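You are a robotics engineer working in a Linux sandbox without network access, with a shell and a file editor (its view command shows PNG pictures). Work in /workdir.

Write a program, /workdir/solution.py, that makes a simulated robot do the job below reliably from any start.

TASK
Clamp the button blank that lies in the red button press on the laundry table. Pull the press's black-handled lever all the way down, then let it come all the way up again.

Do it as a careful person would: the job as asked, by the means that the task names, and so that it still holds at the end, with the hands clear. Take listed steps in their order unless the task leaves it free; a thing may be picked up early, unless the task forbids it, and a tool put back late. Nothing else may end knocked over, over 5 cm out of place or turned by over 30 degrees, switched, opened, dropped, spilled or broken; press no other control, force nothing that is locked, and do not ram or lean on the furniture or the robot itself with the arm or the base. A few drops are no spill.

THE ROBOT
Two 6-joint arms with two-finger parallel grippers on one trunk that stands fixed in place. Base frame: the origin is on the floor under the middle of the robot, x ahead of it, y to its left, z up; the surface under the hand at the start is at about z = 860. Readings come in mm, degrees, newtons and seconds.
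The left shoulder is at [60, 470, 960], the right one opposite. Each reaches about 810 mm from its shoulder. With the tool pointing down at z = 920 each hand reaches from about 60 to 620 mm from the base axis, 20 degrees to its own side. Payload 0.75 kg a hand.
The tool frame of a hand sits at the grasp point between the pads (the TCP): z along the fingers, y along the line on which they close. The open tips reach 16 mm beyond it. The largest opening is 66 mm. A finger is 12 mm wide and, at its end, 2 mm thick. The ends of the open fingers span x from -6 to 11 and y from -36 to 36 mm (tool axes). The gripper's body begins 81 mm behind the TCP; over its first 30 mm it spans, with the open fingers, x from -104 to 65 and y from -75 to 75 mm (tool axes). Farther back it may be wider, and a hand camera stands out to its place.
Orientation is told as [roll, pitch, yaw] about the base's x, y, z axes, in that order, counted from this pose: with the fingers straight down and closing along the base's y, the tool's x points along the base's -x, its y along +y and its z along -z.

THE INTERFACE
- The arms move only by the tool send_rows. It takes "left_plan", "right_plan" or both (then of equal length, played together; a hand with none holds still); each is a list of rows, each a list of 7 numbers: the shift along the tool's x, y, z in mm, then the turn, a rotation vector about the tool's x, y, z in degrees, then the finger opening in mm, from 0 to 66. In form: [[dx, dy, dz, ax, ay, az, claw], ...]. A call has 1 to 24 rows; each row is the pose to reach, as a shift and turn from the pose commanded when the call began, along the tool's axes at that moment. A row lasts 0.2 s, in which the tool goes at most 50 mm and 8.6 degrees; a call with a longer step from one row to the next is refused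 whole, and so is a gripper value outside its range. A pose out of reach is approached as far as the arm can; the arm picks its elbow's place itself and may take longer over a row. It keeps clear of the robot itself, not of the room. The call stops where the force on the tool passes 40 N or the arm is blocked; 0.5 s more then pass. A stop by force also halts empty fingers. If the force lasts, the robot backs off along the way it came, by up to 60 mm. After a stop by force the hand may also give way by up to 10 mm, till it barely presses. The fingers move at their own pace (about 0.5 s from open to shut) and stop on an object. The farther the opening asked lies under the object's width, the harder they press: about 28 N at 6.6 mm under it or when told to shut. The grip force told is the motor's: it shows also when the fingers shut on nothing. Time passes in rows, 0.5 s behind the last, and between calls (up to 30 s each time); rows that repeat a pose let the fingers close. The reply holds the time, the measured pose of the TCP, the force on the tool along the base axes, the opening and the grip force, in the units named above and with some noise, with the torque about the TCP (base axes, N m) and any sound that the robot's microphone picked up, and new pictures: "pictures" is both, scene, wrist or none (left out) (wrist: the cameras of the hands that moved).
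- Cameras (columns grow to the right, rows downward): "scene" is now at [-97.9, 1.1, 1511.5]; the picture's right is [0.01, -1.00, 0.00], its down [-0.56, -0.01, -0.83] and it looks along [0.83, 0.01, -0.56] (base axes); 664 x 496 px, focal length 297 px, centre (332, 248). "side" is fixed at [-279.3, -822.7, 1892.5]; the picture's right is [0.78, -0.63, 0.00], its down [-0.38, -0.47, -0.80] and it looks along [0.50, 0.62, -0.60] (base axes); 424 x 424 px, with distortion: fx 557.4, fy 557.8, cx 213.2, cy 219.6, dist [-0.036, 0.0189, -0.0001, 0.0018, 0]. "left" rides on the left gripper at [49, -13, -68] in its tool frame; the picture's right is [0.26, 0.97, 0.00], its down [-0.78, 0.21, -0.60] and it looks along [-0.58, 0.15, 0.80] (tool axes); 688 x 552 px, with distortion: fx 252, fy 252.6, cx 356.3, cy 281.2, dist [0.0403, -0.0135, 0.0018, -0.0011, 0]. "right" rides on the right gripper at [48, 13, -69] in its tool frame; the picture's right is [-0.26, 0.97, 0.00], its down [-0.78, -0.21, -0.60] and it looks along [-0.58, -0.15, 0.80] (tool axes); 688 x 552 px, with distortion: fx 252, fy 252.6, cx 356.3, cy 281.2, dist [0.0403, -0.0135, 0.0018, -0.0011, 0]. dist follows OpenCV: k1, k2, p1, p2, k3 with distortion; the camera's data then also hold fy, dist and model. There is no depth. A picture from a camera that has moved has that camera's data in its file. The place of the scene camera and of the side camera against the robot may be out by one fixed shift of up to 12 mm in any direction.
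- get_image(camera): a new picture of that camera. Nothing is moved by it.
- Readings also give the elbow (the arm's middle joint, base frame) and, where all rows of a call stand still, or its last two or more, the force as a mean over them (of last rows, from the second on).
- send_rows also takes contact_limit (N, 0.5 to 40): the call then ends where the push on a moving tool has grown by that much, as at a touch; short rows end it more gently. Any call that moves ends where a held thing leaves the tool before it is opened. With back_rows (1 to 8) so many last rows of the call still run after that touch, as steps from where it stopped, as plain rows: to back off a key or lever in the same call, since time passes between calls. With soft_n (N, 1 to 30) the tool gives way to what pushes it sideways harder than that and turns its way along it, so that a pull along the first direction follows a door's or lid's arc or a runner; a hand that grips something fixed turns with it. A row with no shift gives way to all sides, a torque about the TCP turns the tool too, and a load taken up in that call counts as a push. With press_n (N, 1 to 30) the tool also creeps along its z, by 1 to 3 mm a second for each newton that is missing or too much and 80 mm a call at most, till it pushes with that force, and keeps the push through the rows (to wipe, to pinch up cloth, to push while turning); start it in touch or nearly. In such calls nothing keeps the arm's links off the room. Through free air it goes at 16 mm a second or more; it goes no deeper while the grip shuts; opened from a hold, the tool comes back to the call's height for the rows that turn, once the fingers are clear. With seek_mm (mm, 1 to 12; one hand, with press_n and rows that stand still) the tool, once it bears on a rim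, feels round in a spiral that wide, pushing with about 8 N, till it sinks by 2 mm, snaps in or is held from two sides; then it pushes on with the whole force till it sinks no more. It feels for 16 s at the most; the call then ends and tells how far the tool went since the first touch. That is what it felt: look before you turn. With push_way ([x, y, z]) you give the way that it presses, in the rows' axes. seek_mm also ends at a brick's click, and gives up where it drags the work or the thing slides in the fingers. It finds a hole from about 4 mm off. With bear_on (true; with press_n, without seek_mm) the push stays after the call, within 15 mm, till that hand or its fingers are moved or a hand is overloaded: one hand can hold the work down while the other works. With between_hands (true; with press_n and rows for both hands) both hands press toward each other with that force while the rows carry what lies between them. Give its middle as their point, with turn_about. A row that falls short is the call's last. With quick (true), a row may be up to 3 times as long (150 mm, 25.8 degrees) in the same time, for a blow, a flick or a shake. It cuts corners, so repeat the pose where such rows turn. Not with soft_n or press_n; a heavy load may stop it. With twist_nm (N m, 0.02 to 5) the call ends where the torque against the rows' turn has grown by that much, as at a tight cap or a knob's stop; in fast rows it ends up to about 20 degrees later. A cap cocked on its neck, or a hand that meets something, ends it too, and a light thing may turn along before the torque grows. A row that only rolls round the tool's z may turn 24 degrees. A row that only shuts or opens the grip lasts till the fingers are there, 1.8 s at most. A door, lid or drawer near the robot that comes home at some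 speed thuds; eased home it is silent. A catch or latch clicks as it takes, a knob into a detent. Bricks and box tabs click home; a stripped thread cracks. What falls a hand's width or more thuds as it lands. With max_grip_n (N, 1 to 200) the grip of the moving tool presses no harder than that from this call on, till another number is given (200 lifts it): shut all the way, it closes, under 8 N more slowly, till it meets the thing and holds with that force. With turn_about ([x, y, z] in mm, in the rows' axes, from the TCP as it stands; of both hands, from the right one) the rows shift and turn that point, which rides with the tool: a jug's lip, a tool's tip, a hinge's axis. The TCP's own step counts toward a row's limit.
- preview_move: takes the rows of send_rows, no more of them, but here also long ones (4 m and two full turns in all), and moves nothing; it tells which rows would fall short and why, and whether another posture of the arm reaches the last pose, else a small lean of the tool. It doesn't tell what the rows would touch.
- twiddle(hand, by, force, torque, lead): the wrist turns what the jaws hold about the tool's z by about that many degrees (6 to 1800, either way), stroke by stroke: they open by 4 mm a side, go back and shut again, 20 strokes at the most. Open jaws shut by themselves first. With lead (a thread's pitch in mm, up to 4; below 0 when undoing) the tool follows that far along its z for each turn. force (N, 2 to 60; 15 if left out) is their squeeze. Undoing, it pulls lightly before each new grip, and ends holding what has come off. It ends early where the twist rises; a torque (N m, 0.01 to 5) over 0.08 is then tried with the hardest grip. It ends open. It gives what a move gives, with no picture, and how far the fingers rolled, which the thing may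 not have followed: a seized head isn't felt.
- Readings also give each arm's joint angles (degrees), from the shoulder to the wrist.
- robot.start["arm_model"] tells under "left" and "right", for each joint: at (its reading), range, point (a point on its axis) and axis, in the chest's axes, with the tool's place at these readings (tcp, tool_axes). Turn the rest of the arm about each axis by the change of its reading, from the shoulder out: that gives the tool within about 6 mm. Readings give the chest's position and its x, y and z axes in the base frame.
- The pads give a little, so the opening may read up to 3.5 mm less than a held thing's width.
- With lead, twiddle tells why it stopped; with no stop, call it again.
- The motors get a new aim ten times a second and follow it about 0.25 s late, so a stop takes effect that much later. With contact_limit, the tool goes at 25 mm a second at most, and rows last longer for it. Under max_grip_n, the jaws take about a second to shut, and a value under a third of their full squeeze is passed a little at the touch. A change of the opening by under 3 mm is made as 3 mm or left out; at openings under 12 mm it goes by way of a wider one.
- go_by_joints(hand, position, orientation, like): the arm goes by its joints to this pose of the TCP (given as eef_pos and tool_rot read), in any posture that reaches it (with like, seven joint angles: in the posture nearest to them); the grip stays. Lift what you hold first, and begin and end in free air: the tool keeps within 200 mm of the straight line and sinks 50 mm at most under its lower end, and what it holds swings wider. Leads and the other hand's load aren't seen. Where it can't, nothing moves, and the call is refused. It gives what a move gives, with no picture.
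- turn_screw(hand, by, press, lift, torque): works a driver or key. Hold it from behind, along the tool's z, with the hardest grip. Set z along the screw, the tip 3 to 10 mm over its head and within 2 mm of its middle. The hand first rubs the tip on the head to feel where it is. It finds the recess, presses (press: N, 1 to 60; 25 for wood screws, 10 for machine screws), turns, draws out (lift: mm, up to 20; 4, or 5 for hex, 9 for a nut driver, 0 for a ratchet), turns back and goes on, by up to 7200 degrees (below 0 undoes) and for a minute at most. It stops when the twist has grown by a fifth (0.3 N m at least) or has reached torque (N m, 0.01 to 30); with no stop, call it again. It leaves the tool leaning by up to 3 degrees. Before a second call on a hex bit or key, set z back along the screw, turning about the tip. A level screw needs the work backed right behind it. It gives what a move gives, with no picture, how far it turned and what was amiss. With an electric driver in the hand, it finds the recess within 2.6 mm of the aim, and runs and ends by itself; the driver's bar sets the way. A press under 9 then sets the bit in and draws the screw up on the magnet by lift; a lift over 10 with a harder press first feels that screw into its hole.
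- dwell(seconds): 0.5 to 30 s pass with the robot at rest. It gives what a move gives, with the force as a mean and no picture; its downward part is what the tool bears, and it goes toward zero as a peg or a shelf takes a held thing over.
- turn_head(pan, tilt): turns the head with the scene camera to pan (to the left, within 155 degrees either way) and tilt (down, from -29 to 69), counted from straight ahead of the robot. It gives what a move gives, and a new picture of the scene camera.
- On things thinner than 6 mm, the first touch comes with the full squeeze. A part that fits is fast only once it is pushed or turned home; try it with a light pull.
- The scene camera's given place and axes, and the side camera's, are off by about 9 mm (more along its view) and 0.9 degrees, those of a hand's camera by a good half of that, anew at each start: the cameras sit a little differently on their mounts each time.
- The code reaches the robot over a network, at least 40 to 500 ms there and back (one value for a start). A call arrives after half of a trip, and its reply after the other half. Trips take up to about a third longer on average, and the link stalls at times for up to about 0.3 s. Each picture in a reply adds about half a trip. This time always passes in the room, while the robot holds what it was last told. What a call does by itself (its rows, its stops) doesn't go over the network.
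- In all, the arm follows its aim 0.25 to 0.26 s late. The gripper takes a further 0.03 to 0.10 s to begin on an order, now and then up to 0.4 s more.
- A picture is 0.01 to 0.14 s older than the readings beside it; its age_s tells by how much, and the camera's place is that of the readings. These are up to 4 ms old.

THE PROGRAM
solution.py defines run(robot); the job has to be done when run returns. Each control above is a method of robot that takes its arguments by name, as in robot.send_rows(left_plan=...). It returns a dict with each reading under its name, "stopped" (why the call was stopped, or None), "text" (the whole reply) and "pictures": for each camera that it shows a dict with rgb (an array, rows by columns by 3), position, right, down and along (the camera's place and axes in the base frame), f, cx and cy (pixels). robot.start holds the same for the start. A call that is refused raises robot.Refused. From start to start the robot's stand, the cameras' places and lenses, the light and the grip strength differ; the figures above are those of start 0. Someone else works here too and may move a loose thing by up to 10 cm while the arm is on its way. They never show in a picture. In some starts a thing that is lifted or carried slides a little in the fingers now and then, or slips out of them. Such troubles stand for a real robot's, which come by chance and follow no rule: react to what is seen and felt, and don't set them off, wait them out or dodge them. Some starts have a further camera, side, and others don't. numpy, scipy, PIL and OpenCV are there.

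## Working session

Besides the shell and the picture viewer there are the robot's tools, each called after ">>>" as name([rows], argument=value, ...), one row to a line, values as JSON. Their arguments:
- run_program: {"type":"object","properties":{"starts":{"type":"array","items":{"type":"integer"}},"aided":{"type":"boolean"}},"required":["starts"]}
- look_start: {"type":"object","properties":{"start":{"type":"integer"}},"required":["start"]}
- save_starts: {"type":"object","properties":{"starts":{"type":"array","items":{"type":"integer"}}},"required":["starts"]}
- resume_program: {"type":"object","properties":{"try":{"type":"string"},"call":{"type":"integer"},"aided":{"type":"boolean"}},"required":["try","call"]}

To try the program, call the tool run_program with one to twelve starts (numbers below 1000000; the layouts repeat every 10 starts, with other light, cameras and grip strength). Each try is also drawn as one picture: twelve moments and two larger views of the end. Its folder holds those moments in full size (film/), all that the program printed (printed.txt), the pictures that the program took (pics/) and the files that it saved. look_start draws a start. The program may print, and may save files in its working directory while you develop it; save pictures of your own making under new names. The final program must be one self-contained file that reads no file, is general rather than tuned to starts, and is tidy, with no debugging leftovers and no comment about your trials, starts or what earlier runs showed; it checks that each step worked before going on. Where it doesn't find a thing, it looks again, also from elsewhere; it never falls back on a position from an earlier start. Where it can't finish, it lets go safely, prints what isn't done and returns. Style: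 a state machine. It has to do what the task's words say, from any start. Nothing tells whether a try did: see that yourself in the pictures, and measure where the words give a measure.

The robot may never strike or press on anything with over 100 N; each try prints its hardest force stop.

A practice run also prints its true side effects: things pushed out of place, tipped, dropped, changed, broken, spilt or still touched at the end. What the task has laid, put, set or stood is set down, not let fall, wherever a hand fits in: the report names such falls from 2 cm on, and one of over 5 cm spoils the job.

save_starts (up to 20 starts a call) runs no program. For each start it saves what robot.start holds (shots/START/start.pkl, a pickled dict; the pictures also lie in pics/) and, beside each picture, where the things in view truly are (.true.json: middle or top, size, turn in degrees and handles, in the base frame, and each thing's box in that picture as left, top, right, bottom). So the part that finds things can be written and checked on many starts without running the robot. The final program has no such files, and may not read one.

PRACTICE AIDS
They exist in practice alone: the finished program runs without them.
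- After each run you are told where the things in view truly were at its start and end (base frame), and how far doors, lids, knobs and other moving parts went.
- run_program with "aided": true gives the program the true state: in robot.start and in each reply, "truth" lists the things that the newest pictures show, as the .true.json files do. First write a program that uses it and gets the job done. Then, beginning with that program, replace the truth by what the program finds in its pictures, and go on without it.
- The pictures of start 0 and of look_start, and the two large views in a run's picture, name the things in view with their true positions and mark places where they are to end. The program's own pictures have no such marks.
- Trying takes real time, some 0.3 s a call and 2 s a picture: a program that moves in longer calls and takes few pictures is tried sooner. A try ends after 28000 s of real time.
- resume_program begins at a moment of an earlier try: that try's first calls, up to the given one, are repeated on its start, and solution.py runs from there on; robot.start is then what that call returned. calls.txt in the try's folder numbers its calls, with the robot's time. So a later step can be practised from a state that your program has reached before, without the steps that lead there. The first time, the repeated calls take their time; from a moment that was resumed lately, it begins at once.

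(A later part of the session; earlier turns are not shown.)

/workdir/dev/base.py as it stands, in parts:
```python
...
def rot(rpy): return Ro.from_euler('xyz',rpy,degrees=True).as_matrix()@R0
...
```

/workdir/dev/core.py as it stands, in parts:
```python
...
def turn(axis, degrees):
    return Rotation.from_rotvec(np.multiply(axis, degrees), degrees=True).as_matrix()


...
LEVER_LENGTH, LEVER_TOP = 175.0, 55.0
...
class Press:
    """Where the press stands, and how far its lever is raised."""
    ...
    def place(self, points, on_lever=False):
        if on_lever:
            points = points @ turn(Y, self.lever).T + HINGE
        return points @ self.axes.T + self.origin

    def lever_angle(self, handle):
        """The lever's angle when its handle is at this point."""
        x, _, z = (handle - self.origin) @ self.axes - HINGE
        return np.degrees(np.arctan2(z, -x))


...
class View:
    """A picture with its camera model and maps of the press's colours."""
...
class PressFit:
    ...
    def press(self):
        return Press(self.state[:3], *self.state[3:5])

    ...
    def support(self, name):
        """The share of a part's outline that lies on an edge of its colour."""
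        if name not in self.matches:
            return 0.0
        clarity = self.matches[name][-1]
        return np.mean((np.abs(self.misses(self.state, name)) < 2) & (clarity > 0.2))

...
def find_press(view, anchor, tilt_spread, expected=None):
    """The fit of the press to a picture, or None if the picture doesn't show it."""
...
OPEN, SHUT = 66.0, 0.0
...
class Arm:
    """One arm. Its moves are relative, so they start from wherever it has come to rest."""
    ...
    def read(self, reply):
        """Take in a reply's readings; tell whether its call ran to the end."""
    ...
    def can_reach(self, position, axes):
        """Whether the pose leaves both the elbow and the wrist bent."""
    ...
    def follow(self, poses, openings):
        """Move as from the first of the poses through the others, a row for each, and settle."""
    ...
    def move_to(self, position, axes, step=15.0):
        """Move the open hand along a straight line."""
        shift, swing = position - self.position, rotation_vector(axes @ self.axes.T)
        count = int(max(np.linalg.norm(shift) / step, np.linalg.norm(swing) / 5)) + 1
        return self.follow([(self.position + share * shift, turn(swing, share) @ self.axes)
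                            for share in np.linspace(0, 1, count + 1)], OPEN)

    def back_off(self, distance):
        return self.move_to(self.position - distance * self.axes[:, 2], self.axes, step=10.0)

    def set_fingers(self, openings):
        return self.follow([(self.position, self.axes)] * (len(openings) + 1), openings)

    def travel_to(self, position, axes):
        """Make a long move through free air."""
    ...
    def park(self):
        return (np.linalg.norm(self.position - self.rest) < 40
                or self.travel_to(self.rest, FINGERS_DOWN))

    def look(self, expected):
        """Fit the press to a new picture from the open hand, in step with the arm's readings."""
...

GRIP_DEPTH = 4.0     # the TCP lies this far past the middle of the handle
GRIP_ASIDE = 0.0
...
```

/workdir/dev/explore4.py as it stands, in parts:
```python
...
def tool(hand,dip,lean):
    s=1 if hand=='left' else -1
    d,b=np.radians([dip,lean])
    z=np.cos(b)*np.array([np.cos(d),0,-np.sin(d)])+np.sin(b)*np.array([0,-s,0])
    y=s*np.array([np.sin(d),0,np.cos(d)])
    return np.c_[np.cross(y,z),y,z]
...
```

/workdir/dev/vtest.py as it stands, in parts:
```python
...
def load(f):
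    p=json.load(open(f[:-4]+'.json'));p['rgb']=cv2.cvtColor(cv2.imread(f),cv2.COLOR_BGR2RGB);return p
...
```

View /workdir/dev/t.png

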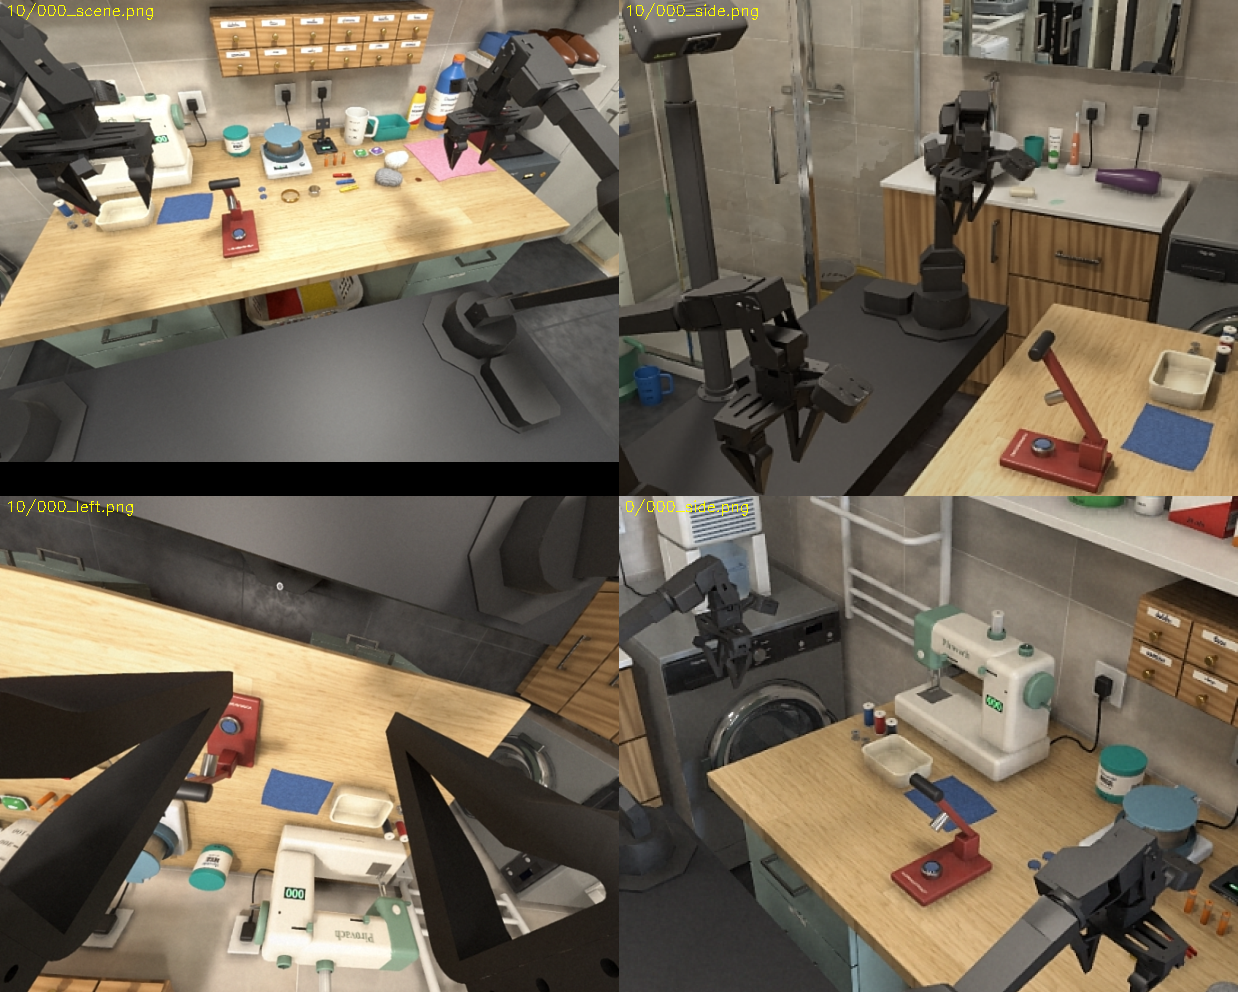

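```bash
cd /workdir && python - <<'E'
src=open('dev/core.py').read()
head=src[:src.index("GRIP_DEPTH = 4.0")]
tail='''GRIP_DEPTH = 3.0    # the TCP lies this far past the middle of the handle
EXTRA_DIP = 12.0    # the fingers dip more than the lever, to keep the gripper's body off the table


@dataclass
class Grip:
    """A way to hold the handle: the fingers point along the lever and turn with it.

    They lean in from the arm's own side by `lean`, and dip by `top_dip` at most.
    """
    arm: Arm
    lean: float
    top_dip: float

    def pose(self, press, aim, lever):
        """The pose at the angle `aim` on the handle's arc, turned to suit the angle `lever`.

        The soft arm has to be aimed well past the lever, so below 0 the arc goes on straight down.
        """
        dip = min(max(lever, 0) + EXTRA_DIP, self.top_dip)
        level = np.column_stack([self.arm.side * Y, self.arm.side * Z, X])
        axes = press.axes @ turn(Y, dip) @ turn(Z, -self.arm.side * self.lean) @ level
        overshoot = np.radians(min(aim, 0)) * LEVER_LENGTH * Z
        return replace(press, lever=max(aim, 0)).handle + overshoot + GRIP_DEPTH * axes[:, 2], axes

    def standing_off(self, press, back, aside=0.0):
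        position, axes = self.pose(press, press.lever, press.lever)
        return position - back * axes[:, 2] + self.arm.side * aside * press.axes @ Y, axes

    def viewpoint(self, press):
        """A pose from which the hand camera sees the whole press past the fingers."""
        return self.standing_off(press, 130, aside=50)

    def is_within_reach(self, press):
        poses = [self.pose(press, angle, angle) for angle in np.linspace(LEVER_TOP, -10, 14)]
        poses += [self.viewpoint(press), self.standing_off(press, 60)]
        return all(self.arm.can_reach(*pose) for pose in poses)


def choose_grip(arms, press):
    """The squarest grip that one of the arms can carry through the whole stroke, or None."""
    nearest_first = sorted(arms, key=lambda arm: np.linalg.norm(press.handle - arm.shoulder))
    grips = (Grip(arm, lean, top_dip) for lean, top_dip, arm
             in product((15, 25, 5, 35, -10, 45), (52, 45), nearest_first))
    return next((grip for grip in grips if grip.is_within_reach(press)), None)


# -------------------------------------------------------------------- the job

HEAD_VIEWS = ((0, 42), (25, 42), (-25, 42), (0, 58), (45, 35), (-45, 35))
HELD_WIDTH = (14.0, 34.0)          # finger openings that mean the handle is held
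AIM_TOLERANCE = (9.0, 8.0, 5.0)    # of the handle between the fingers, in tool axes
PULL_STEP, PUSH_STEP = 14.0, 1.5   # degrees for each call: along the arc, onto the lower stop
STOP_TOLERANCE = 4.5               # degrees by which a stop may be seen or felt out of place
FORCE_CEILING = 36.0               # keeps a push short of the robot's own force stop
MAX_SETBACKS = 6


class State(Enum):
    SURVEY = auto()
    TAKE_POSITION = auto()
    APPROACH = auto()
    GRASP = auto()
    PULL = auto()
    PRESS_HOME = auto()
    EASE_UP = auto()
    LET_GO = auto()
    STEP_BACK = auto()
    CHECK = auto()
    WITHDRAW = auto()
    DONE = auto()


class Job:
    """The state machine. Each state has a method of its name that returns the next state."""

    def __init__(self, robot):
        self.robot = robot
        self.arms = [Arm(robot, "left"), Arm(robot, "right")]
        self.press = self.grip = None
        self.aim = (LEVER_TOP, LEVER_TOP)       # the arm's command, as Grip.pose takes it
        self.felt_offset = 0.0
        self.release_angle = LEVER_TOP - 5      # the spring does the rest
        self.clamped = self.lever_is_up = False
        self.setbacks = 0

    def run(self):
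        state = State.SURVEY
        while state is not State.DONE:
            if self.setbacks > MAX_SETBACKS and state in (State.SURVEY, State.TAKE_POSITION):
                state = State.WITHDRAW
            try:
                state = getattr(self, state.name.lower())()
            except self.robot.Refused as refusal:
                state = self.after_refusal(state, refusal)
        if not self.clamped:
            print("Not done: the lever was not pulled all the way down; the blank is not clamped.")
        elif not self.lever_is_up:
            print("Not done: the blank is clamped, but the lever was not seen back at the top.")
        else:
            print("Done: the blank is clamped and the lever is all the way up again.")

    # Helpers

    @property
    def arm(self):
        return self.grip.arm

    @property
    def is_holding(self):
        return HELD_WIDTH[0] < self.arm.width < HELD_WIDTH[1]

    @property
    def felt_angle(self):
        """The held lever's angle by the arm's readings."""
        return self.press.lever_angle(self.arm.position) + self.felt_offset

    def setback(self, what, next_state):
        self.setbacks += 1
        print(f"Setback: {what}.")
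        return next_state

    def after_refusal(self, state, refusal):
        """Leave the lever by the safest way that is still open."""
        way_out = {State.APPROACH: State.STEP_BACK, State.GRASP: State.LET_GO,
                   State.PULL: State.EASE_UP, State.PRESS_HOME: State.EASE_UP,
                   State.EASE_UP: State.LET_GO, State.LET_GO: State.STEP_BACK,
                   State.STEP_BACK: State.DONE, State.WITHDRAW: State.DONE}
        return self.setback(f"a call was refused ({refusal})", way_out.get(state, State.SURVEY))

    def room_pictures(self):
        """Pictures of the table from the head and the side, with the arms out of the way."""
        if not self.setbacks:
            yield self.robot.start["pictures"]["scene"]
        for arm in self.arms:
            arm.park()
        for pan, tilt in HEAD_VIEWS:
            yield self.robot.turn_head(pan=pan, tilt=tilt)["pictures"]["scene"]
        if "side" in self.robot.start["pictures"]:
            yield self.robot.get_image(camera="side")["pictures"]["side"]

    def look_from_hand(self):
        """Update the press's pose; return how far its handle has moved, or None if unseen."""
        fit = self.arm.look(self.press)
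        if fit is None:
            return None
        before, self.press = self.press, fit.press
        return np.linalg.norm(self.press.handle - before.handle)

    def swing_lever(self, aim, lever):
        """Carry the handle along its arc; tell whether it got there still held."""
        way = np.linspace(self.aim, (aim, lever), int(abs(aim - self.aim[0]) / 2) + 2)
        ran = self.arm.follow([self.grip.pose(self.press, *angles) for angles in way], SHUT)
        self.aim = (aim, lever) if ran else (self.felt_angle, self.felt_angle)
        return ran and self.is_holding

    def lower_lever(self, degrees):
        return self.swing_lever(self.aim[0] - degrees, self.felt_angle - degrees)

    # States

    def survey(self):
        for picture in self.room_pictures():
            view = View(picture)
            fit = find_press(view, view.position, 1.0)
            if fit is not None:
                self.press = fit.press
                return State.TAKE_POSITION
        return self.setback("the press is not in sight", State.SURVEY)

    def take_position(self):
        grip = choose_grip(self.arms, self.press)
        if grip is None:
            return self.setback("the lever is out of reach", State.SURVEY)
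        self.grip = grip
        if not all(arm.park() for arm in self.arms if arm is not self.arm):
            return self.setback("the idle arm was stopped", State.SURVEY)
        if not self.arm.travel_to(*grip.viewpoint(self.press)):
            return self.setback("the arm was stopped on its way", State.SURVEY)
        return State.CHECK

    def check(self):
        """Look at the press from the viewpoint and decide what is left to do."""
        moved = self.look_from_hand()
        if moved is None:
            return self.setback("the hand camera doesn't show the press", State.SURVEY)
        self.lever_is_up = self.press.lever > LEVER_TOP - STOP_TOLERANCE
        if self.clamped and self.lever_is_up:
            return State.WITHDRAW
        if self.setbacks > MAX_SETBACKS:
            return State.WITHDRAW
        if moved > 50:
            return self.setback("the press has been moved", State.TAKE_POSITION)
        if self.clamped:
            self.release_angle = LEVER_TOP
            return self.setback("the lever has not come all the way up", State.APPROACH)
        return State.APPROACH

    def approach(self):
        for back in (60, 0, 0, 0, 0):
            if not self.arm.move_to(*self.grip.standing_off(self.press, back), step=10.0):
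                return self.setback("the hand met something", State.STEP_BACK)
            moved = self.look_from_hand()
            if moved is None or moved > 20:
                return self.setback("the press is no longer where it was", State.STEP_BACK)
            miss = (self.grip.standing_off(self.press, 0)[0] - self.arm.position) @ self.arm.axes
            if np.all(np.abs(miss) < AIM_TOLERANCE):
                return State.GRASP
        return self.setback("the fingers didn't come round the handle", State.STEP_BACK)

    def grasp(self):
        if not (self.arm.set_fingers([SHUT] * 3) and self.is_holding):
            return self.setback("the fingers missed the handle", State.LET_GO)
        self.aim = (self.press.lever, self.press.lever)
        self.felt_offset = self.press.lever - self.press.lever_angle(self.arm.position)
        return State.EASE_UP if self.clamped else State.PULL

    def pull(self):
        while self.aim[0] > 0:
            if not self.lower_lever(min(PULL_STEP, self.aim[0])):
                return self.setback("the pull was cut short", State.EASE_UP)
        return State.PRESS_HOME

    def press_home(self):
        """Push on in small steps until the lever no longer follows."""
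        stalls = 0
        while stalls < 2 and np.linalg.norm(self.arm.force) < FORCE_CEILING and self.aim[0] > -25:
            before = self.felt_angle
            if not self.lower_lever(PUSH_STEP):
                return self.setback("the push was cut short", State.EASE_UP)
            stalls = stalls + 1 if before - self.felt_angle < PUSH_STEP / 4 else 0
        if not stalls or self.felt_angle > STOP_TOLERANCE:
            return self.setback("the lever didn't reach its stop", State.EASE_UP)
        self.clamped = True
        return State.EASE_UP

    def ease_up(self):
        """Take the push off the lever, then go up with it."""
        for angle in (self.felt_angle, self.release_angle):
            if not (self.is_holding and self.swing_lever(angle, angle)):
                return self.setback("the lever could not be eased up", State.LET_GO)
        return State.LET_GO

    def let_go(self):
        """Open slowly, so that the lever rises with the upper finger."""
        was_holding = self.is_holding
        self.arm.set_fingers(np.linspace(self.arm.width, OPEN, 10)[1:])
        if was_holding and self.felt_angle > LEVER_TOP - 12:
            self.arm.move_to(*self.grip.standing_off(replace(self.press, lever=LEVER_TOP), 0), step=6.0)
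        return State.STEP_BACK

    def step_back(self):
        if not (self.arm.back_off(70) and self.arm.move_to(*self.grip.viewpoint(self.press))):
            self.setback("the hand was stopped on its way back", State.CHECK)
        return State.CHECK

    def withdraw(self):
        for arm in self.arms:
            if not arm.park():
                print(f"The {arm.hand} arm was stopped on the way to its rest place.")
        return State.DONE


def run(robot):
    Job(robot).run()
'''
open('dev/core.py','w').write(head+tail)
E
cat > dev/t_geom.py <<'E'
import sys,pickle,numpy as np
sys.path.insert(0,'dev')
import core as C, base as B, kin as K
np.set_printoptions(precision=1,suppress=True,linewidth=200)
class R: start=pickle.load(open('shots/0/start.pkl','rb'))
arms=[C.Arm(R,'left'),C.Arm(R,'right')]
print([(a.shoulder,a.upper_arm,a.forearm,a.hand_length) for a in arms])
for a in arms:
    g=C.Grip(a,15,52);p=C.Press(np.array([535,40,860.]),0)
    for ang in (55,20,0):
        pos,ax=g.pose(p,ang,ang);print(a.hand,ang,pos,np.abs(ax-B.tool(a.hand,min(ang+12,52),15)).max())
for o in ([535,40],[585,-10],[535,-10]):
    for d in ((0,0),(20,0),(0,20),(0,-20),(100,0),(-100,0),(0,100),(0,-100),(70,70),(70,-70),(-70,70),(-70,-70)):
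      out=[]
      for yaw in (0,-20,20):
        p=C.Press(np.array([*np.add(o,d),860.]),yaw);g=C.choose_grip(arms,p)
        if g is None: out.append('NONE');continue
        q=[59*g.arm.side*(1),20,0,60,-30,70,-30];worst=0;marg=999;jump=0
        poses=[g.viewpoint(p),g.standing_off(p,60)]+[g.pose(p,x,x) for x in np.linspace(55,-10,14)]
        q=[59 if g.arm.side>0 else -59,20,0,60,0,70,0]
        best=None
        for q0 in ([59,20,0,60,-30,70,-30],[-59,20,0,60,30,70,30],[59,20,0,60,30,70,30],[-59,20,0,60,-30,70,-30]):
            qq,e=K.ik(g.arm.hand,*poses[0],q0)
            dd=e*100+np.abs(qq-np.array(g.arm.posture)).sum()
            if best is None or dd<best[0]:best=(dd,qq)
        q=best[1]
        for i,(pos,ax) in enumerate(poses):
            q2,e=K.ik(g.arm.hand,pos,ax,q);worst=max(worst,e)
            if i>2:jump=max(jump,np.abs(q2-q).max())
            q=q2
            rg=np.array(K.AM[g.arm.hand]['range']);m=np.minimum(q-rg[:,0],rg[:,1]-q);m[2]=999;marg=min(marg,m.min())
        out.append(f'{g.arm.hand[0]} l{g.lean} d{g.top_dip} e{worst:.1f} m{marg:.0f} j{jump:.0f}')
      print(o,d,' | '.join(out))
E
python dev/t_geom.py
```

```text
[(array([ 60. , 470. , 960.1]), np.float64(305.8098919263404), np.float64(299.97458225656385), np.float64(199.70585870224235)), (array([  60. , -470. ,  960.1]), np.float64(305.894916597187), np.float64(299.9737821877105), np.float64(199.7053078914028))]
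left 55 [ 436.4   39.2 1078.1] 2.220446049250313e-16
left 20 [373.   39.2 995.3] 1.1102230246251565e-16
left 0 [362.8  39.2 936.4] 4.440892098500626e-16
right 55 [ 436.4   40.8 1078.1] 2.220446049250313e-16
right 20 [373.   40.8 995.3] 1.1102230246251565e-16
right 0 [362.8  40.8 936.4] 4.440892098500626e-16
[535, 40] (0, 0) l l15 d52 e0.0 m38 j12 | l l15 d52 e0.0 m24 j39 | r l15 d52 e0.0 m36 j26
[535, 40] (20, 0) l l15 d52 e0.0 m37 j12 | l l5 d52 e0.0 m40 j22 | r l15 d52 e0.0 m33 j28
[535, 40] (0, 20) l l15 d52 e0.0 m40 j12 | l l5 d52 e0.0 m40 j22 | l l15 d52 e0.0 m24 j7
[535, 40] (0, -20) l l15 d52 e0.0 m35 j11 | l l15 d52 e0.0 m27 j35 | r l15 d52 e0.0 m33 j28
[535, 40] (100, 0) l l15 d52 e0.0 m33 j15 | l l5 d52 e0.0 m30 j30 | l l35 d52 e0.0 m24 j12
[535, 40] (-100, 0) l l15 d52 e0.0 m40 j9 | l l15 d52 e0.0 m39 j21 | l l15 d52 e0.0 m23 j6
[535, 40] (0, 100) l l15 d52 e0.0 m46 j15 | l l5 d52 e0.0 m27 j31 | l l15 d52 e0.0 m34 j8
[535, 40] (0, -100) r l15 d52 e0.0 m40 j12 | r l15 d52 e0.0 m24 j7 | r l5 d52 e0.0 m40 j22
[535, 40] (70, 70) l l15 d52 e0.0 m42 j18 | l l5 d52 e0.0 m21 j36 | l l15 d52 e0.0 m27 j8
[535, 40] (70, -70) r l15 d52 e0.0 m33 j14 | l l5 d45 e0.0 m35 j21 | r l5 d52 e0.0 m35 j26
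[535, 40] (-70, 70) l l15 d52 e0.0 m47 j11 | l l5 d52 e0.0 m31 j19 | l l15 d52 e0.0 m32 j7
[535, 40] (-70, -70) r l15 d52 e0.0 m38 j10 | l l15 d52 e0.0 m44 j20 | r l15 d52 e0.0 m38 j24
[585, -10] (0, 0) r l15 d52 e0.0 m32 j12 | l l5 d52 e0.0 m38 j21 | r l5 d52 e0.0 m41 j22
[585, -10] (20, 0) r l15 d45 e0.0 m31 j13 | l l5 d52 e0.0 m34 j22 | r l5 d52 e0.0 m38 j24
[585, -10] (0, 20) l l15 d52 e0.0 m32 j12 | l l5 d52 e0.0 m41 j22 | r l5 d52 e0.0 m38 j21
[585, -10] (0, -20) r l15 d52 e0.0 m35 j13 | l l15 d52 e0.0 m28 j35 | r l5 d52 e0.0 m38 j23
[585, -10] (100, 0) NONE | NONE | NONE
[585, -10] (-100, 0) r l15 d52 e0.0 m36 j10 | l l15 d52 e0.0 m39 j23 | r l15 d52 e0.0 m37 j25
[585, -10] (0, 100) l l15 d52 e0.0 m41 j15 | l l5 d52 e0.0 m28 j30 | l l15 d52 e0.0 m26 j8
[585, -10] (0, -100) r l15 d52 e0.0 m43 j16 | r l15 d52 e0.0 m29 j8 | r l5 d52 e0.0 m24 j34
[585, -10] (70, 70) l l15 d52 e0.0 m33 j17 | l l5 d52 e0.0 m25 j37 | l l35 d52 e0.0 m25 j14
[585, -10] (70, -70) r l15 d52 e0.0 m36 j18 | r l25 d45 e0.0 m24 j11 | r l35 d52 e94.4 m0 j19
[585, -10] (-70, 70) l l15 d52 e0.0 m41 j12 | l l15 d52 e0.0 m25 j38 | l l15 d52 e0.0 m24 j7
[585, -10] (-70, -70) r l15 d52 e0.0 m43 j12 | r l15 d52 e0.0 m27 j7 | r l5 d52 e0.0 m41 j22
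[535, -10] (0, 0) r l15 d52 e0.0 m34 j11 | l l15 d52 e0.0 m31 j30 | r l15 d52 e0.0 m29 j33
[535, -10] (20, 0) r l15 d52 e0.0 m33 j12 | l l15 d52 e0.0 m29 j32 | r l15 d52 e0.0 m25 j36
[535, -10] (0, 20) l l15 d52 e0.0 m34 j11 | l l15 d52 e0.0 m29 j33 | r l15 d52 e0.0 m31 j30
[535, -10] (0, -20) r l15 d52 e0.0 m37 j11 | l l15 d52 e0.0 m34 j27 | r l15 d52 e0.0 m26 j37
[535, -10] (100, 0) r l25 d52 e0.0 m32 j21 | l l5 d45 e0.0 m33 j25 | r l5 d45 e0.0 m35 j27
[535, -10] (-100, 0) r l15 d52 e0.0 m36 j9 | l l15 d52 e0.0 m47 j18 | r l15 d52 e0.0 m45 j19
[535, -10] (0, 100) l l15 d52 e0.0 m43 j13 | l l5 d52 e0.0 m36 j25 | l l15 d52 e0.0 m28 j7
[535, -10] (0, -100) r l15 d52 e0.0 m45 j14 | r l15 d52 e0.0 m31 j7 | r l5 d52 e0.0 m33 j27
[535, -10] (70, 70) l l15 d52 e0.0 m37 j15 | l l5 d52 e0.0 m30 j29 | r l15 d45 e0.0 m30 j34
[535, -10] (70, -70) r l15 d52 e0.0 m39 j16 | r l15 d45 e0.0 m23 j8 | r l5 d52 e0.0 m27 j31
[535, -10] (-70, 70) l l15 d52 e0.0 m42 j10 | l l15 d52 e0.0 m35 j27 | l l15 d52 e0.0 m25 j6
[535, -10] (-70, -70) r l15 d52 e0.0 m44 j11 | r l15 d52 e0.0 m28 j6 | r l15 d52 e0.0 m32 j29
```

```bash
cd /workdir && nproc && cat > dev/t_scene.py <<'E'
import sys,pickle,time,numpy as np
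sys.path.insert(0,'dev')
import core as C
from multiprocessing import Pool
np.set_printoptions(precision=1,suppress=True,linewidth=200)
def one(a):
    n,cam=a
    s=pickle.load(open(f'shots/{n}/start.pkl','rb'))
    if cam not in s['pictures']: return None
    T=np.array([[535,40,860],[585,-10,860],[535,-10,860]][n%10%3],float)
    t=time.process_time();v=C.View(s['pictures'][cam]);f=C.find_press(v,v.position,1.0)
    if f is None: return n,None
    return n,f.press.handle-C.Press(T,0).handle,f.press.yaw,f.press.lever,f.support('plate'),f.support('handle'),f.support('blank'),time.process_time()-t
if __name__=='__main__':
  ns=[int(x) for x in sys.argv[1:]] or range(60)
  for cam in ('scene','side'):
    with Pool(4) as p: r=[x for x in p.map(one,[(n,cam) for n in ns]) if x]
    print(cam,len(r),'none:',[x[0] for x in r if x[1] is None])
    g=[x for x in r if x[1] is not None]
    E=np.array([x[1] for x in g]);print(' err mean',E.mean(0),'max',np.abs(E).max(0),'yaw',np.abs([x[2] for x in g]).max(),'lever',min(x[3] for x in g),max(x[3] for x in g))
    print(' supports min',np.array([x[4:7] for x in g]).min(0).round(2).tolist(),'time',max(x[7] for x in g))
E
OMP_NUM_THREADS=1 python dev/t_scene.py
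```

```text
2
scene 60 none: []
 err mean [-7.3 -1.3  2.8] max [40.4 30.8  7.7] yaw 1.6062037194634138 lever 54.28008487561772 56.26006150917541
 supports min [1.0, 1.0, 1.0] time 0.8236072730000004
side 60 none: [13, 17, 18, 42, 46, 53]
 err mean [-0.2  0.   1.8] max [26.7 28.1  7.1] yaw 1.8583557175387386 lever 54.31873922668649 55.584514409632135
 supports min [0.86, 1.0, 1.0] time 0.8645724919999997
```

```bash
cd /workdir && cat dev/mtest.py; cat runs/007_start1/pics/002_right.json; ls runs/004_start0/pics runs/003_start1/pics | grep png | tr '\n' ' '; cat runs/007_start1/calls.txt | cut -c1-200
```

```text
import sys,pickle,glob,numpy as np,cv2
sys.path.insert(0,'dev')
import vision as V, vtest as T
from base import rot
np.set_printoptions(precision=1,suppress=True,linewidth=200)
for f in sorted(glob.glob('runs/007*/pics/002_*.png')+glob.glob('runs/004*/pics/002_*.png')):
    i=int(f.split('start')[1].split('/')[0]);h='left' if 'left' in f else 'right'
    s=pickle.load(open(f'shots/{i}/start.pkl','rb'));v0=V.View(s['pictures'][h]);R=rot(s[h+'_tool_rot']);P=np.array(s[h+'_eef_pos'])
    e0,s0=V.mount_error(v0,P,R)
    v=V.View(T.load(f));Q=v.axes.T@v0.axes;R1=Q@R;P1=v.position+Q@(P-v0.position)
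    e1,s1=V.mount_error(v,P1,R1)
    v.position=v.position+e1
    g,sc=V.search_table(v);si=V.fit_press(v,g,P1,4)
    print(i,h,R.T@e0,'%.2f'%s0,R1.T@e1,'%.2f'%s1,'handle err',si.press.handle-V.Press(T.truth(f),0).handle,si.press.yaw.round(1),' '.join('%s %.2f'%(k[:2],x) for k,x in si.support.items()))
{"position": [364.7, -158.3, 1208.2], "right": [-0.8111, 0.2427, -0.5322], "down": [-0.3023, 0.6051, 0.7366], "along": [0.5008, 0.7583, -0.4174], "f": 252.0, "cx": 356.3, "cy": 281.2, "fy": 252.6, "dist": [0.0403, -0.0135, 0.0018, -0.0011, 0], "model": "radial", "age_s": 0.018}000_left.png 000_right.png 000_scene.png 000_side.png 002_right.png 005_right.png 006_right.png 007_right.png 009_right.png 010_right.png 012_right.png 013_right.png 014_right.png 016_right.png 017_right.png 018_right.png 020_right.png 021_side.png 029_right.png 029_scene.png 000_left.png 000_right.png 000_scene.png 000_side.png 002_left.png 003_left.png 005_left.png 016_left.png 017_left.png 018_left.png 020_left.png 021_side.png 022_scene.png 031_left.png 031_scene.png 043_side.png 045_scene.png 1 2.0 s go_by_joints
2 2.2 s get_image
```

```bash
cd /workdir && cat > dev/logwrap.py <<'E'


# ---- practice logging (not part of the solution)
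import pickle as _pk
_LOG = []
_run = run
class _Spy:
    def __init__(s, r): s._r = r
    def __getattr__(s, n):
        a = getattr(s._r, n)
        if n in ("start", "Refused") or not callable(a): return a
        def f(**k):
            o = a(**k)
            _LOG.append(("call", _STATE[0], n, k, {x: y for x, y in o.items() if x != "pictures"}))
            return o
        return f
_STATE = [None]
_JOB = [None]
def _wrap(name):
    m = getattr(Job, name)
    def f(self):
        _STATE[0] = name; _JOB[0] = self
        return m(self)
    setattr(Job, name, f)
for _s in State:
    if _s is not State.DONE: _wrap(_s.name.lower())
_look = Arm.look
def _l(self, expected):
    fit = _look(self, expected)
    _LOG.append(("look", _STATE[0], self.hand, None if fit is None else (fit.state.copy(), fit.press.handle, [fit.support(n) for n in ("plate", "handle", "bar", "blank")]), self.camera_shift.copy(), self.camera_certainty, self.position.copy(), self.axes.copy()))
    return fit
Arm.look = _l
_swing = Job.swing_lever
def _sw(self, *a, **k):
    r = _swing(self, *a, **k)
    _LOG.append(("swing", _STATE[0], self.aim[0], self.felt_angle))
    return r
Job.swing_lever = _sw
def run(robot):
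    try: _run(_Spy(robot))
    finally: _pk.dump(_LOG, open("log.pkl", "wb"))
E
cat > dev/an3.py <<'E'
import sys,pickle,numpy as np
sys.path.insert(0,'dev')
from base import rot
np.set_printoptions(precision=1,suppress=True,linewidth=220)
for run in sys.argv[1:]:
    L=pickle.load(open(f'runs/{run}/log.pkl','rb'))
    hand=[e[2] for e in L if e[0]=='look'][0];print(run,hand);lv=None
    for e in L:
        if e[0]=='call':
            _,st,n,k,o=e
            t=[x for x in o.get('truth',[]) if 'lever' in x['name']]
            if t: lv=t[0]
            if hand+'_eef_pos' not in o: continue
            P=np.array(o[hand+'_eef_pos']);Rm=rot(o[hand+'_tool_rot']);F=np.array(o[hand+'_ft_force'])
            print(f'\n{st[:10]:10s} {o["time"]:5.1f}',(lv['now'],lv['pivot'][:2]) if t else '',P,'dip %.1f'%np.degrees(np.arctan2(-Rm[2,2],Rm[0,2])),'F',F,'%.0f'%np.linalg.norm(F),'Ty',o[hand+'_torque'][1],'w',o[hand+'_width'],o.get('heard',''),o['stopped'] or '',end='')
        elif e[0]=='swing': print(' aim %.1f felt %.1f'%e[2:],end='')
        else:
            if e[3] is None: print('\n   look NONE',end='');continue
            s,h,sup=e[3];print('\n   look',s,'handle',h,'err',h-lv['handles'][0] if lv else '',np.round(sup,2).tolist(),'cam',e[4],'%.2f'%e[5],end='')
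    print()
E
cat dev/core.py dev/logwrap.py > solution.py
```

```text
(no output)
```

>>> run_program(starts=[2], aided=true)

```text
start 2: the program ran to its end; ended at 52 s after 32 calls; force stops 0; side effects: none; picture: runs/008_start2/film.png
truly, at the start (base frame, mm): button press lever middle [469.0, -10.0, 1026.0], turned to -55.0 degrees (shut -55.0, open 0.0); rolled sports sock pair middle [612.0, -547.0, 883.0]; peg arm middle [598.0, -397.0, 865.0], turned to -0.0 degrees (shut 0.0, open 14.0); clothes peg middle [606.0, -399.0, 865.0], turned -82.0 degrees; steel bobbin middle [620.0, 480.0, 869.0], turned -90.0 degrees; steel bobbin middle [620.0, 440.0, 869.0], turned -90.0 degrees
truly, at the end (base frame, mm): button press lever middle [465.0, -11.0, 1026.0], turned to -55.0 degrees (shut -55.0, open 0.0); rolled sports sock pair middle [612.0, -547.0, 883.0]; peg arm middle [598.0, -397.0, 865.0], turned to -0.0 degrees (shut 0.0, open 14.0); clothes peg middle [606.0, -399.0, 865.0], turned -82.0 degrees; steel bobbin middle [620.0, 480.0, 869.0], turned -90.0 degrees; steel bobbin middle [620.0, 440.0, 869.0], turned -90.0 degrees; peg arm middle [638.0, -397.0, 865.0], turned to -0.0 degrees (shut 0.0, open 14.0)
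truly, parts that move: button press lever turns from -55 (shut) to 0 (open) degrees: -55 at the start, -55 to 0 on the way, -55 at the end; peg arm turns from 0 (shut) to 14 (open) degrees: -0 at the start, -0 to -0 on the way, -0 at the end; bobbin winder slider slides from 0 (shut) to 30 (open) mm: 0 at the start, 0 to 0 on the way, 0 at the end; ultrasonic start button slides from 0 (shut) to 4 (open) mm: -0 at the start, -0 to -0 on the way, -0 at the end; sewing machine handwheel turns from 0 (shut) to 360 (open) degrees: 0 at the start, 0 to 0 on the way, 0 at the end; peg arm turns from 0 (shut) to 14 (open) degrees: -0 at the start, -0 to -0 on the way, -0 at the end; peg arm turns from 0 (shut) to 14 (open) degrees: -0 at the start, -0 to -0 on the way, -0 at the end
Done: the blank is clamped and the lever is all the way up again.
```

```bash
cd /workdir && python dev/an3.py 008_start2
```

```text
008_start2 right

take_posit   2.8 (-55.0, [535.0, -10.0]) [ 348.2  -98.1 1172.2] dip 53.4 F [ -7.9 -14.   -9.6] 19 Ty 0.3 w 66.0  
   look [535.4 -13.  861.4  -1.4  54.9  -0.6   1.8] handle [ 434.7  -10.4 1081.5] err [-0.3 -0.4  1.5] [1.0, 1.0, 1.0, 1.0] cam [ 10.    6.5 -11.2] 0.89
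approach     6.1 (-55.0, [535.0, -10.0]) [ 398.1  -22.2 1122.8] dip 51.8 F [-11.9 -18.2  -9.3] 24 Ty 0.36 w 66.0  
   look [532.9  -9.2 860.6  -1.2  55.   -0.6   1.9] handle [ 432.4   -7.1 1080.9] err [-2.6  2.9  0.9] [1.0, 1.0, 1.0, 1.0] cam [  9.4   6.4 -11.2] 0.92
approach     8.5 (-55.0, [535.0, -10.0]) [ 434.4   -7.5 1079. ] dip 51.5 F [-12.4 -19.3  -7.8] 24 Ty 0.29 w 66.0  
   look [532.3  -8.3 860.9  -1.   55.   -0.5   2. ] handle [ 432.    -6.6 1081.2] err [-3.   3.4  1.2] [0.97, 0.87, 0.79, 1.0] cam [  9.4   6.4 -11.2] 0.92
grasp       10.6 (-55.0, [535.0, -10.0]) [ 434.6   -5.7 1078.7] dip 51.7 F [-10.6 -12.3   0.9] 16 Ty -0.19 w 20.4  
pull        13.0 (-44.8, [535.0, -10.0]) [ 411.3   -5.8 1057.1] dip 50.2 F [12.9 18.3 13.3] 26 Ty 0.12 w 20.1   aim 41.0 felt 44.3
pull        15.4 (-33.6, [535.0, -10.0]) [ 388.8   -4.6 1031.6] dip 39.8 F [12.2 13.1 10. ] 21 Ty 0.06 w 20.1   aim 27.0 felt 32.9
pull        17.8 (-22.5, [535.0, -10.0]) [ 371.9   -3.5 1002. ] dip 27.8 F [ 4.3  6.8 15.8] 18 Ty 0.35 w 20.1   aim 13.0 felt 21.6
pull        20.0 (-12.4, [535.0, -10.0]) [363.2  -0.9 972.7] dip 16.9 F [-6.5 -4.3 21.3] 23 Ty 0.27 w 20.1   aim 0.0 felt 11.4
press_home  21.0 (-11.8, [535.0, -10.0]) [362.8  -0.9 970.6] dip 17.4 F [-7.  -1.4 20.6] 22 Ty -0.51 w 19.8   aim -1.5 felt 10.7
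press_home  22.0 (-11.0, [535.0, -10.0]) [362.7  -0.6 968.2] dip 16.7 F [-6.8 -4.9 24.5] 26 Ty 0.02 w 19.8   aim -3.0 felt 9.9
press_home  23.0 (-10.1, [535.0, -10.0]) [362.2  -0.4 965.8] dip 16.1 F [-6.3 -4.7 25.2] 26 Ty -0.06 w 19.8   aim -4.5 felt 9.1
press_home  24.0 (-9.1, [536.0, -10.0]) [362.    0.5 962.6] dip 15.3 F [-7.9 -8.8 26.4] 29 Ty -0.09 w 19.8   aim -6.0 felt 8.0
press_home  25.0 (-7.7, [536.0, -9.0]) [361.4   1.  958.4] dip 14.0 F [-7.  -5.3 26.2] 28 Ty -0.09 w 19.8   aim -7.5 felt 6.6
press_home  25.9 (-6.1, [536.0, -9.0]) [361.4   2.1 953.6] dip 12.4 F [-8.3 -6.3 26.9] 29 Ty -0.1 w 19.8   aim -9.0 felt 5.0
press_home  27.0 (-4.7, [536.0, -9.0]) [361.    2.6 949.3] dip 11.0 F [-7.5 -4.3 26. ] 27 Ty -0.12 w 19.8   aim -10.5 felt 3.6
press_home  27.9 (-3.1, [536.0, -9.0]) [360.7   2.8 944.4] dip 9.4 F [-7.7 -7.2 26.7] 29 Ty -0.19 w 19.8   aim -12.0 felt 2.0
press_home  28.9 (-1.3, [536.0, -9.0]) [360.2   3.  939.1] dip 7.8 F [-7.8 -4.9 25.5] 27 Ty -0.07 w 20.1 thud  aim -13.5 felt 0.2
press_home  29.9 (-0.6, [536.0, -9.0]) [360.2   3.  936.8] dip 7.1 F [-8.7 -9.1 27.3] 30 Ty -0.23 w 20.1   aim -15.0 felt -0.6
press_home  30.9 (0.0, [536.0, -9.0]) [360.4   3.2 935. ] dip 6.7 F [ -9.9 -12.2  29.6] 34 Ty -0.19 w 20.1   aim -16.5 felt -1.2
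press_home  31.9 (0.0, [536.0, -9.0]) [360.5   3.3 935. ] dip 6.4 F [-10.9 -12.3  34.1] 38 Ty -0.15 w 20.1   aim -18.0 felt -1.2
ease_up     34.5 (-7.4, [536.0, -9.0]) [362.2   2.6 957.8] dip 8.3 F [ 5.1 12.7  9.6] 17 Ty -0.22 w 19.5   aim -1.2 felt 6.5
ease_up     39.9 (-48.9, [531.0, -9.0]) [ 418.    -7.9 1063. ] dip 50.8 F [ -7.7 -17.6  -2.9] 19 Ty -0.09 w 19.5  
ease_up     41.1 (-52.6, [531.0, -9.0]) [ 427.4   -8.  1069.3] dip 51.0 F [ -9.3 -20.6  -5.4] 23 Ty -0.09 w 19.2   aim 50.0 felt 51.2
let_go      43.9 (-55.0, [531.0, -9.0]) [ 425.5   -6.6 1070.5] dip 51.2 F [-11.6 -20.7  -9.4] 26 Ty -0.26 w 66.0  
let_go      45.1 (-55.0, [531.0, -9.0]) [ 431.5   -4.3 1078.1] dip 51.7 F [-14.3 -20.6  -9.4] 27 Ty -0.3 w 66.0  
step_back   47.3 (-55.0, [531.0, -9.0]) [ 395.2  -17.9 1112.1] dip 53.0 F [ 0.5 -1.  -9.3] 9 Ty -0.24 w 66.0  
step_back   49.5 (-55.0, [531.0, -9.0]) [ 356.2  -86.2 1191.9] dip 51.0 F [ 9.  15.6  9.9] 21 Ty -0.3 w 66.0  
   look [530.1 -11.1 861.8   0.1  54.9  -0.6   1.8] handle [ 429.5  -11.3 1082. ] err [-0.5  0.7  2. ] [1.0, 1.0, 1.0, 1.0] cam [  9.4   6.4 -11.2] 0.92
withdraw    51.8 (-55.0, [531.0, -9.0]) [ 306.1 -469.6 1155.2] dip 91.0 F [11.6  0.9  9.4] 15 Ty -0.41 w 66.0  
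```

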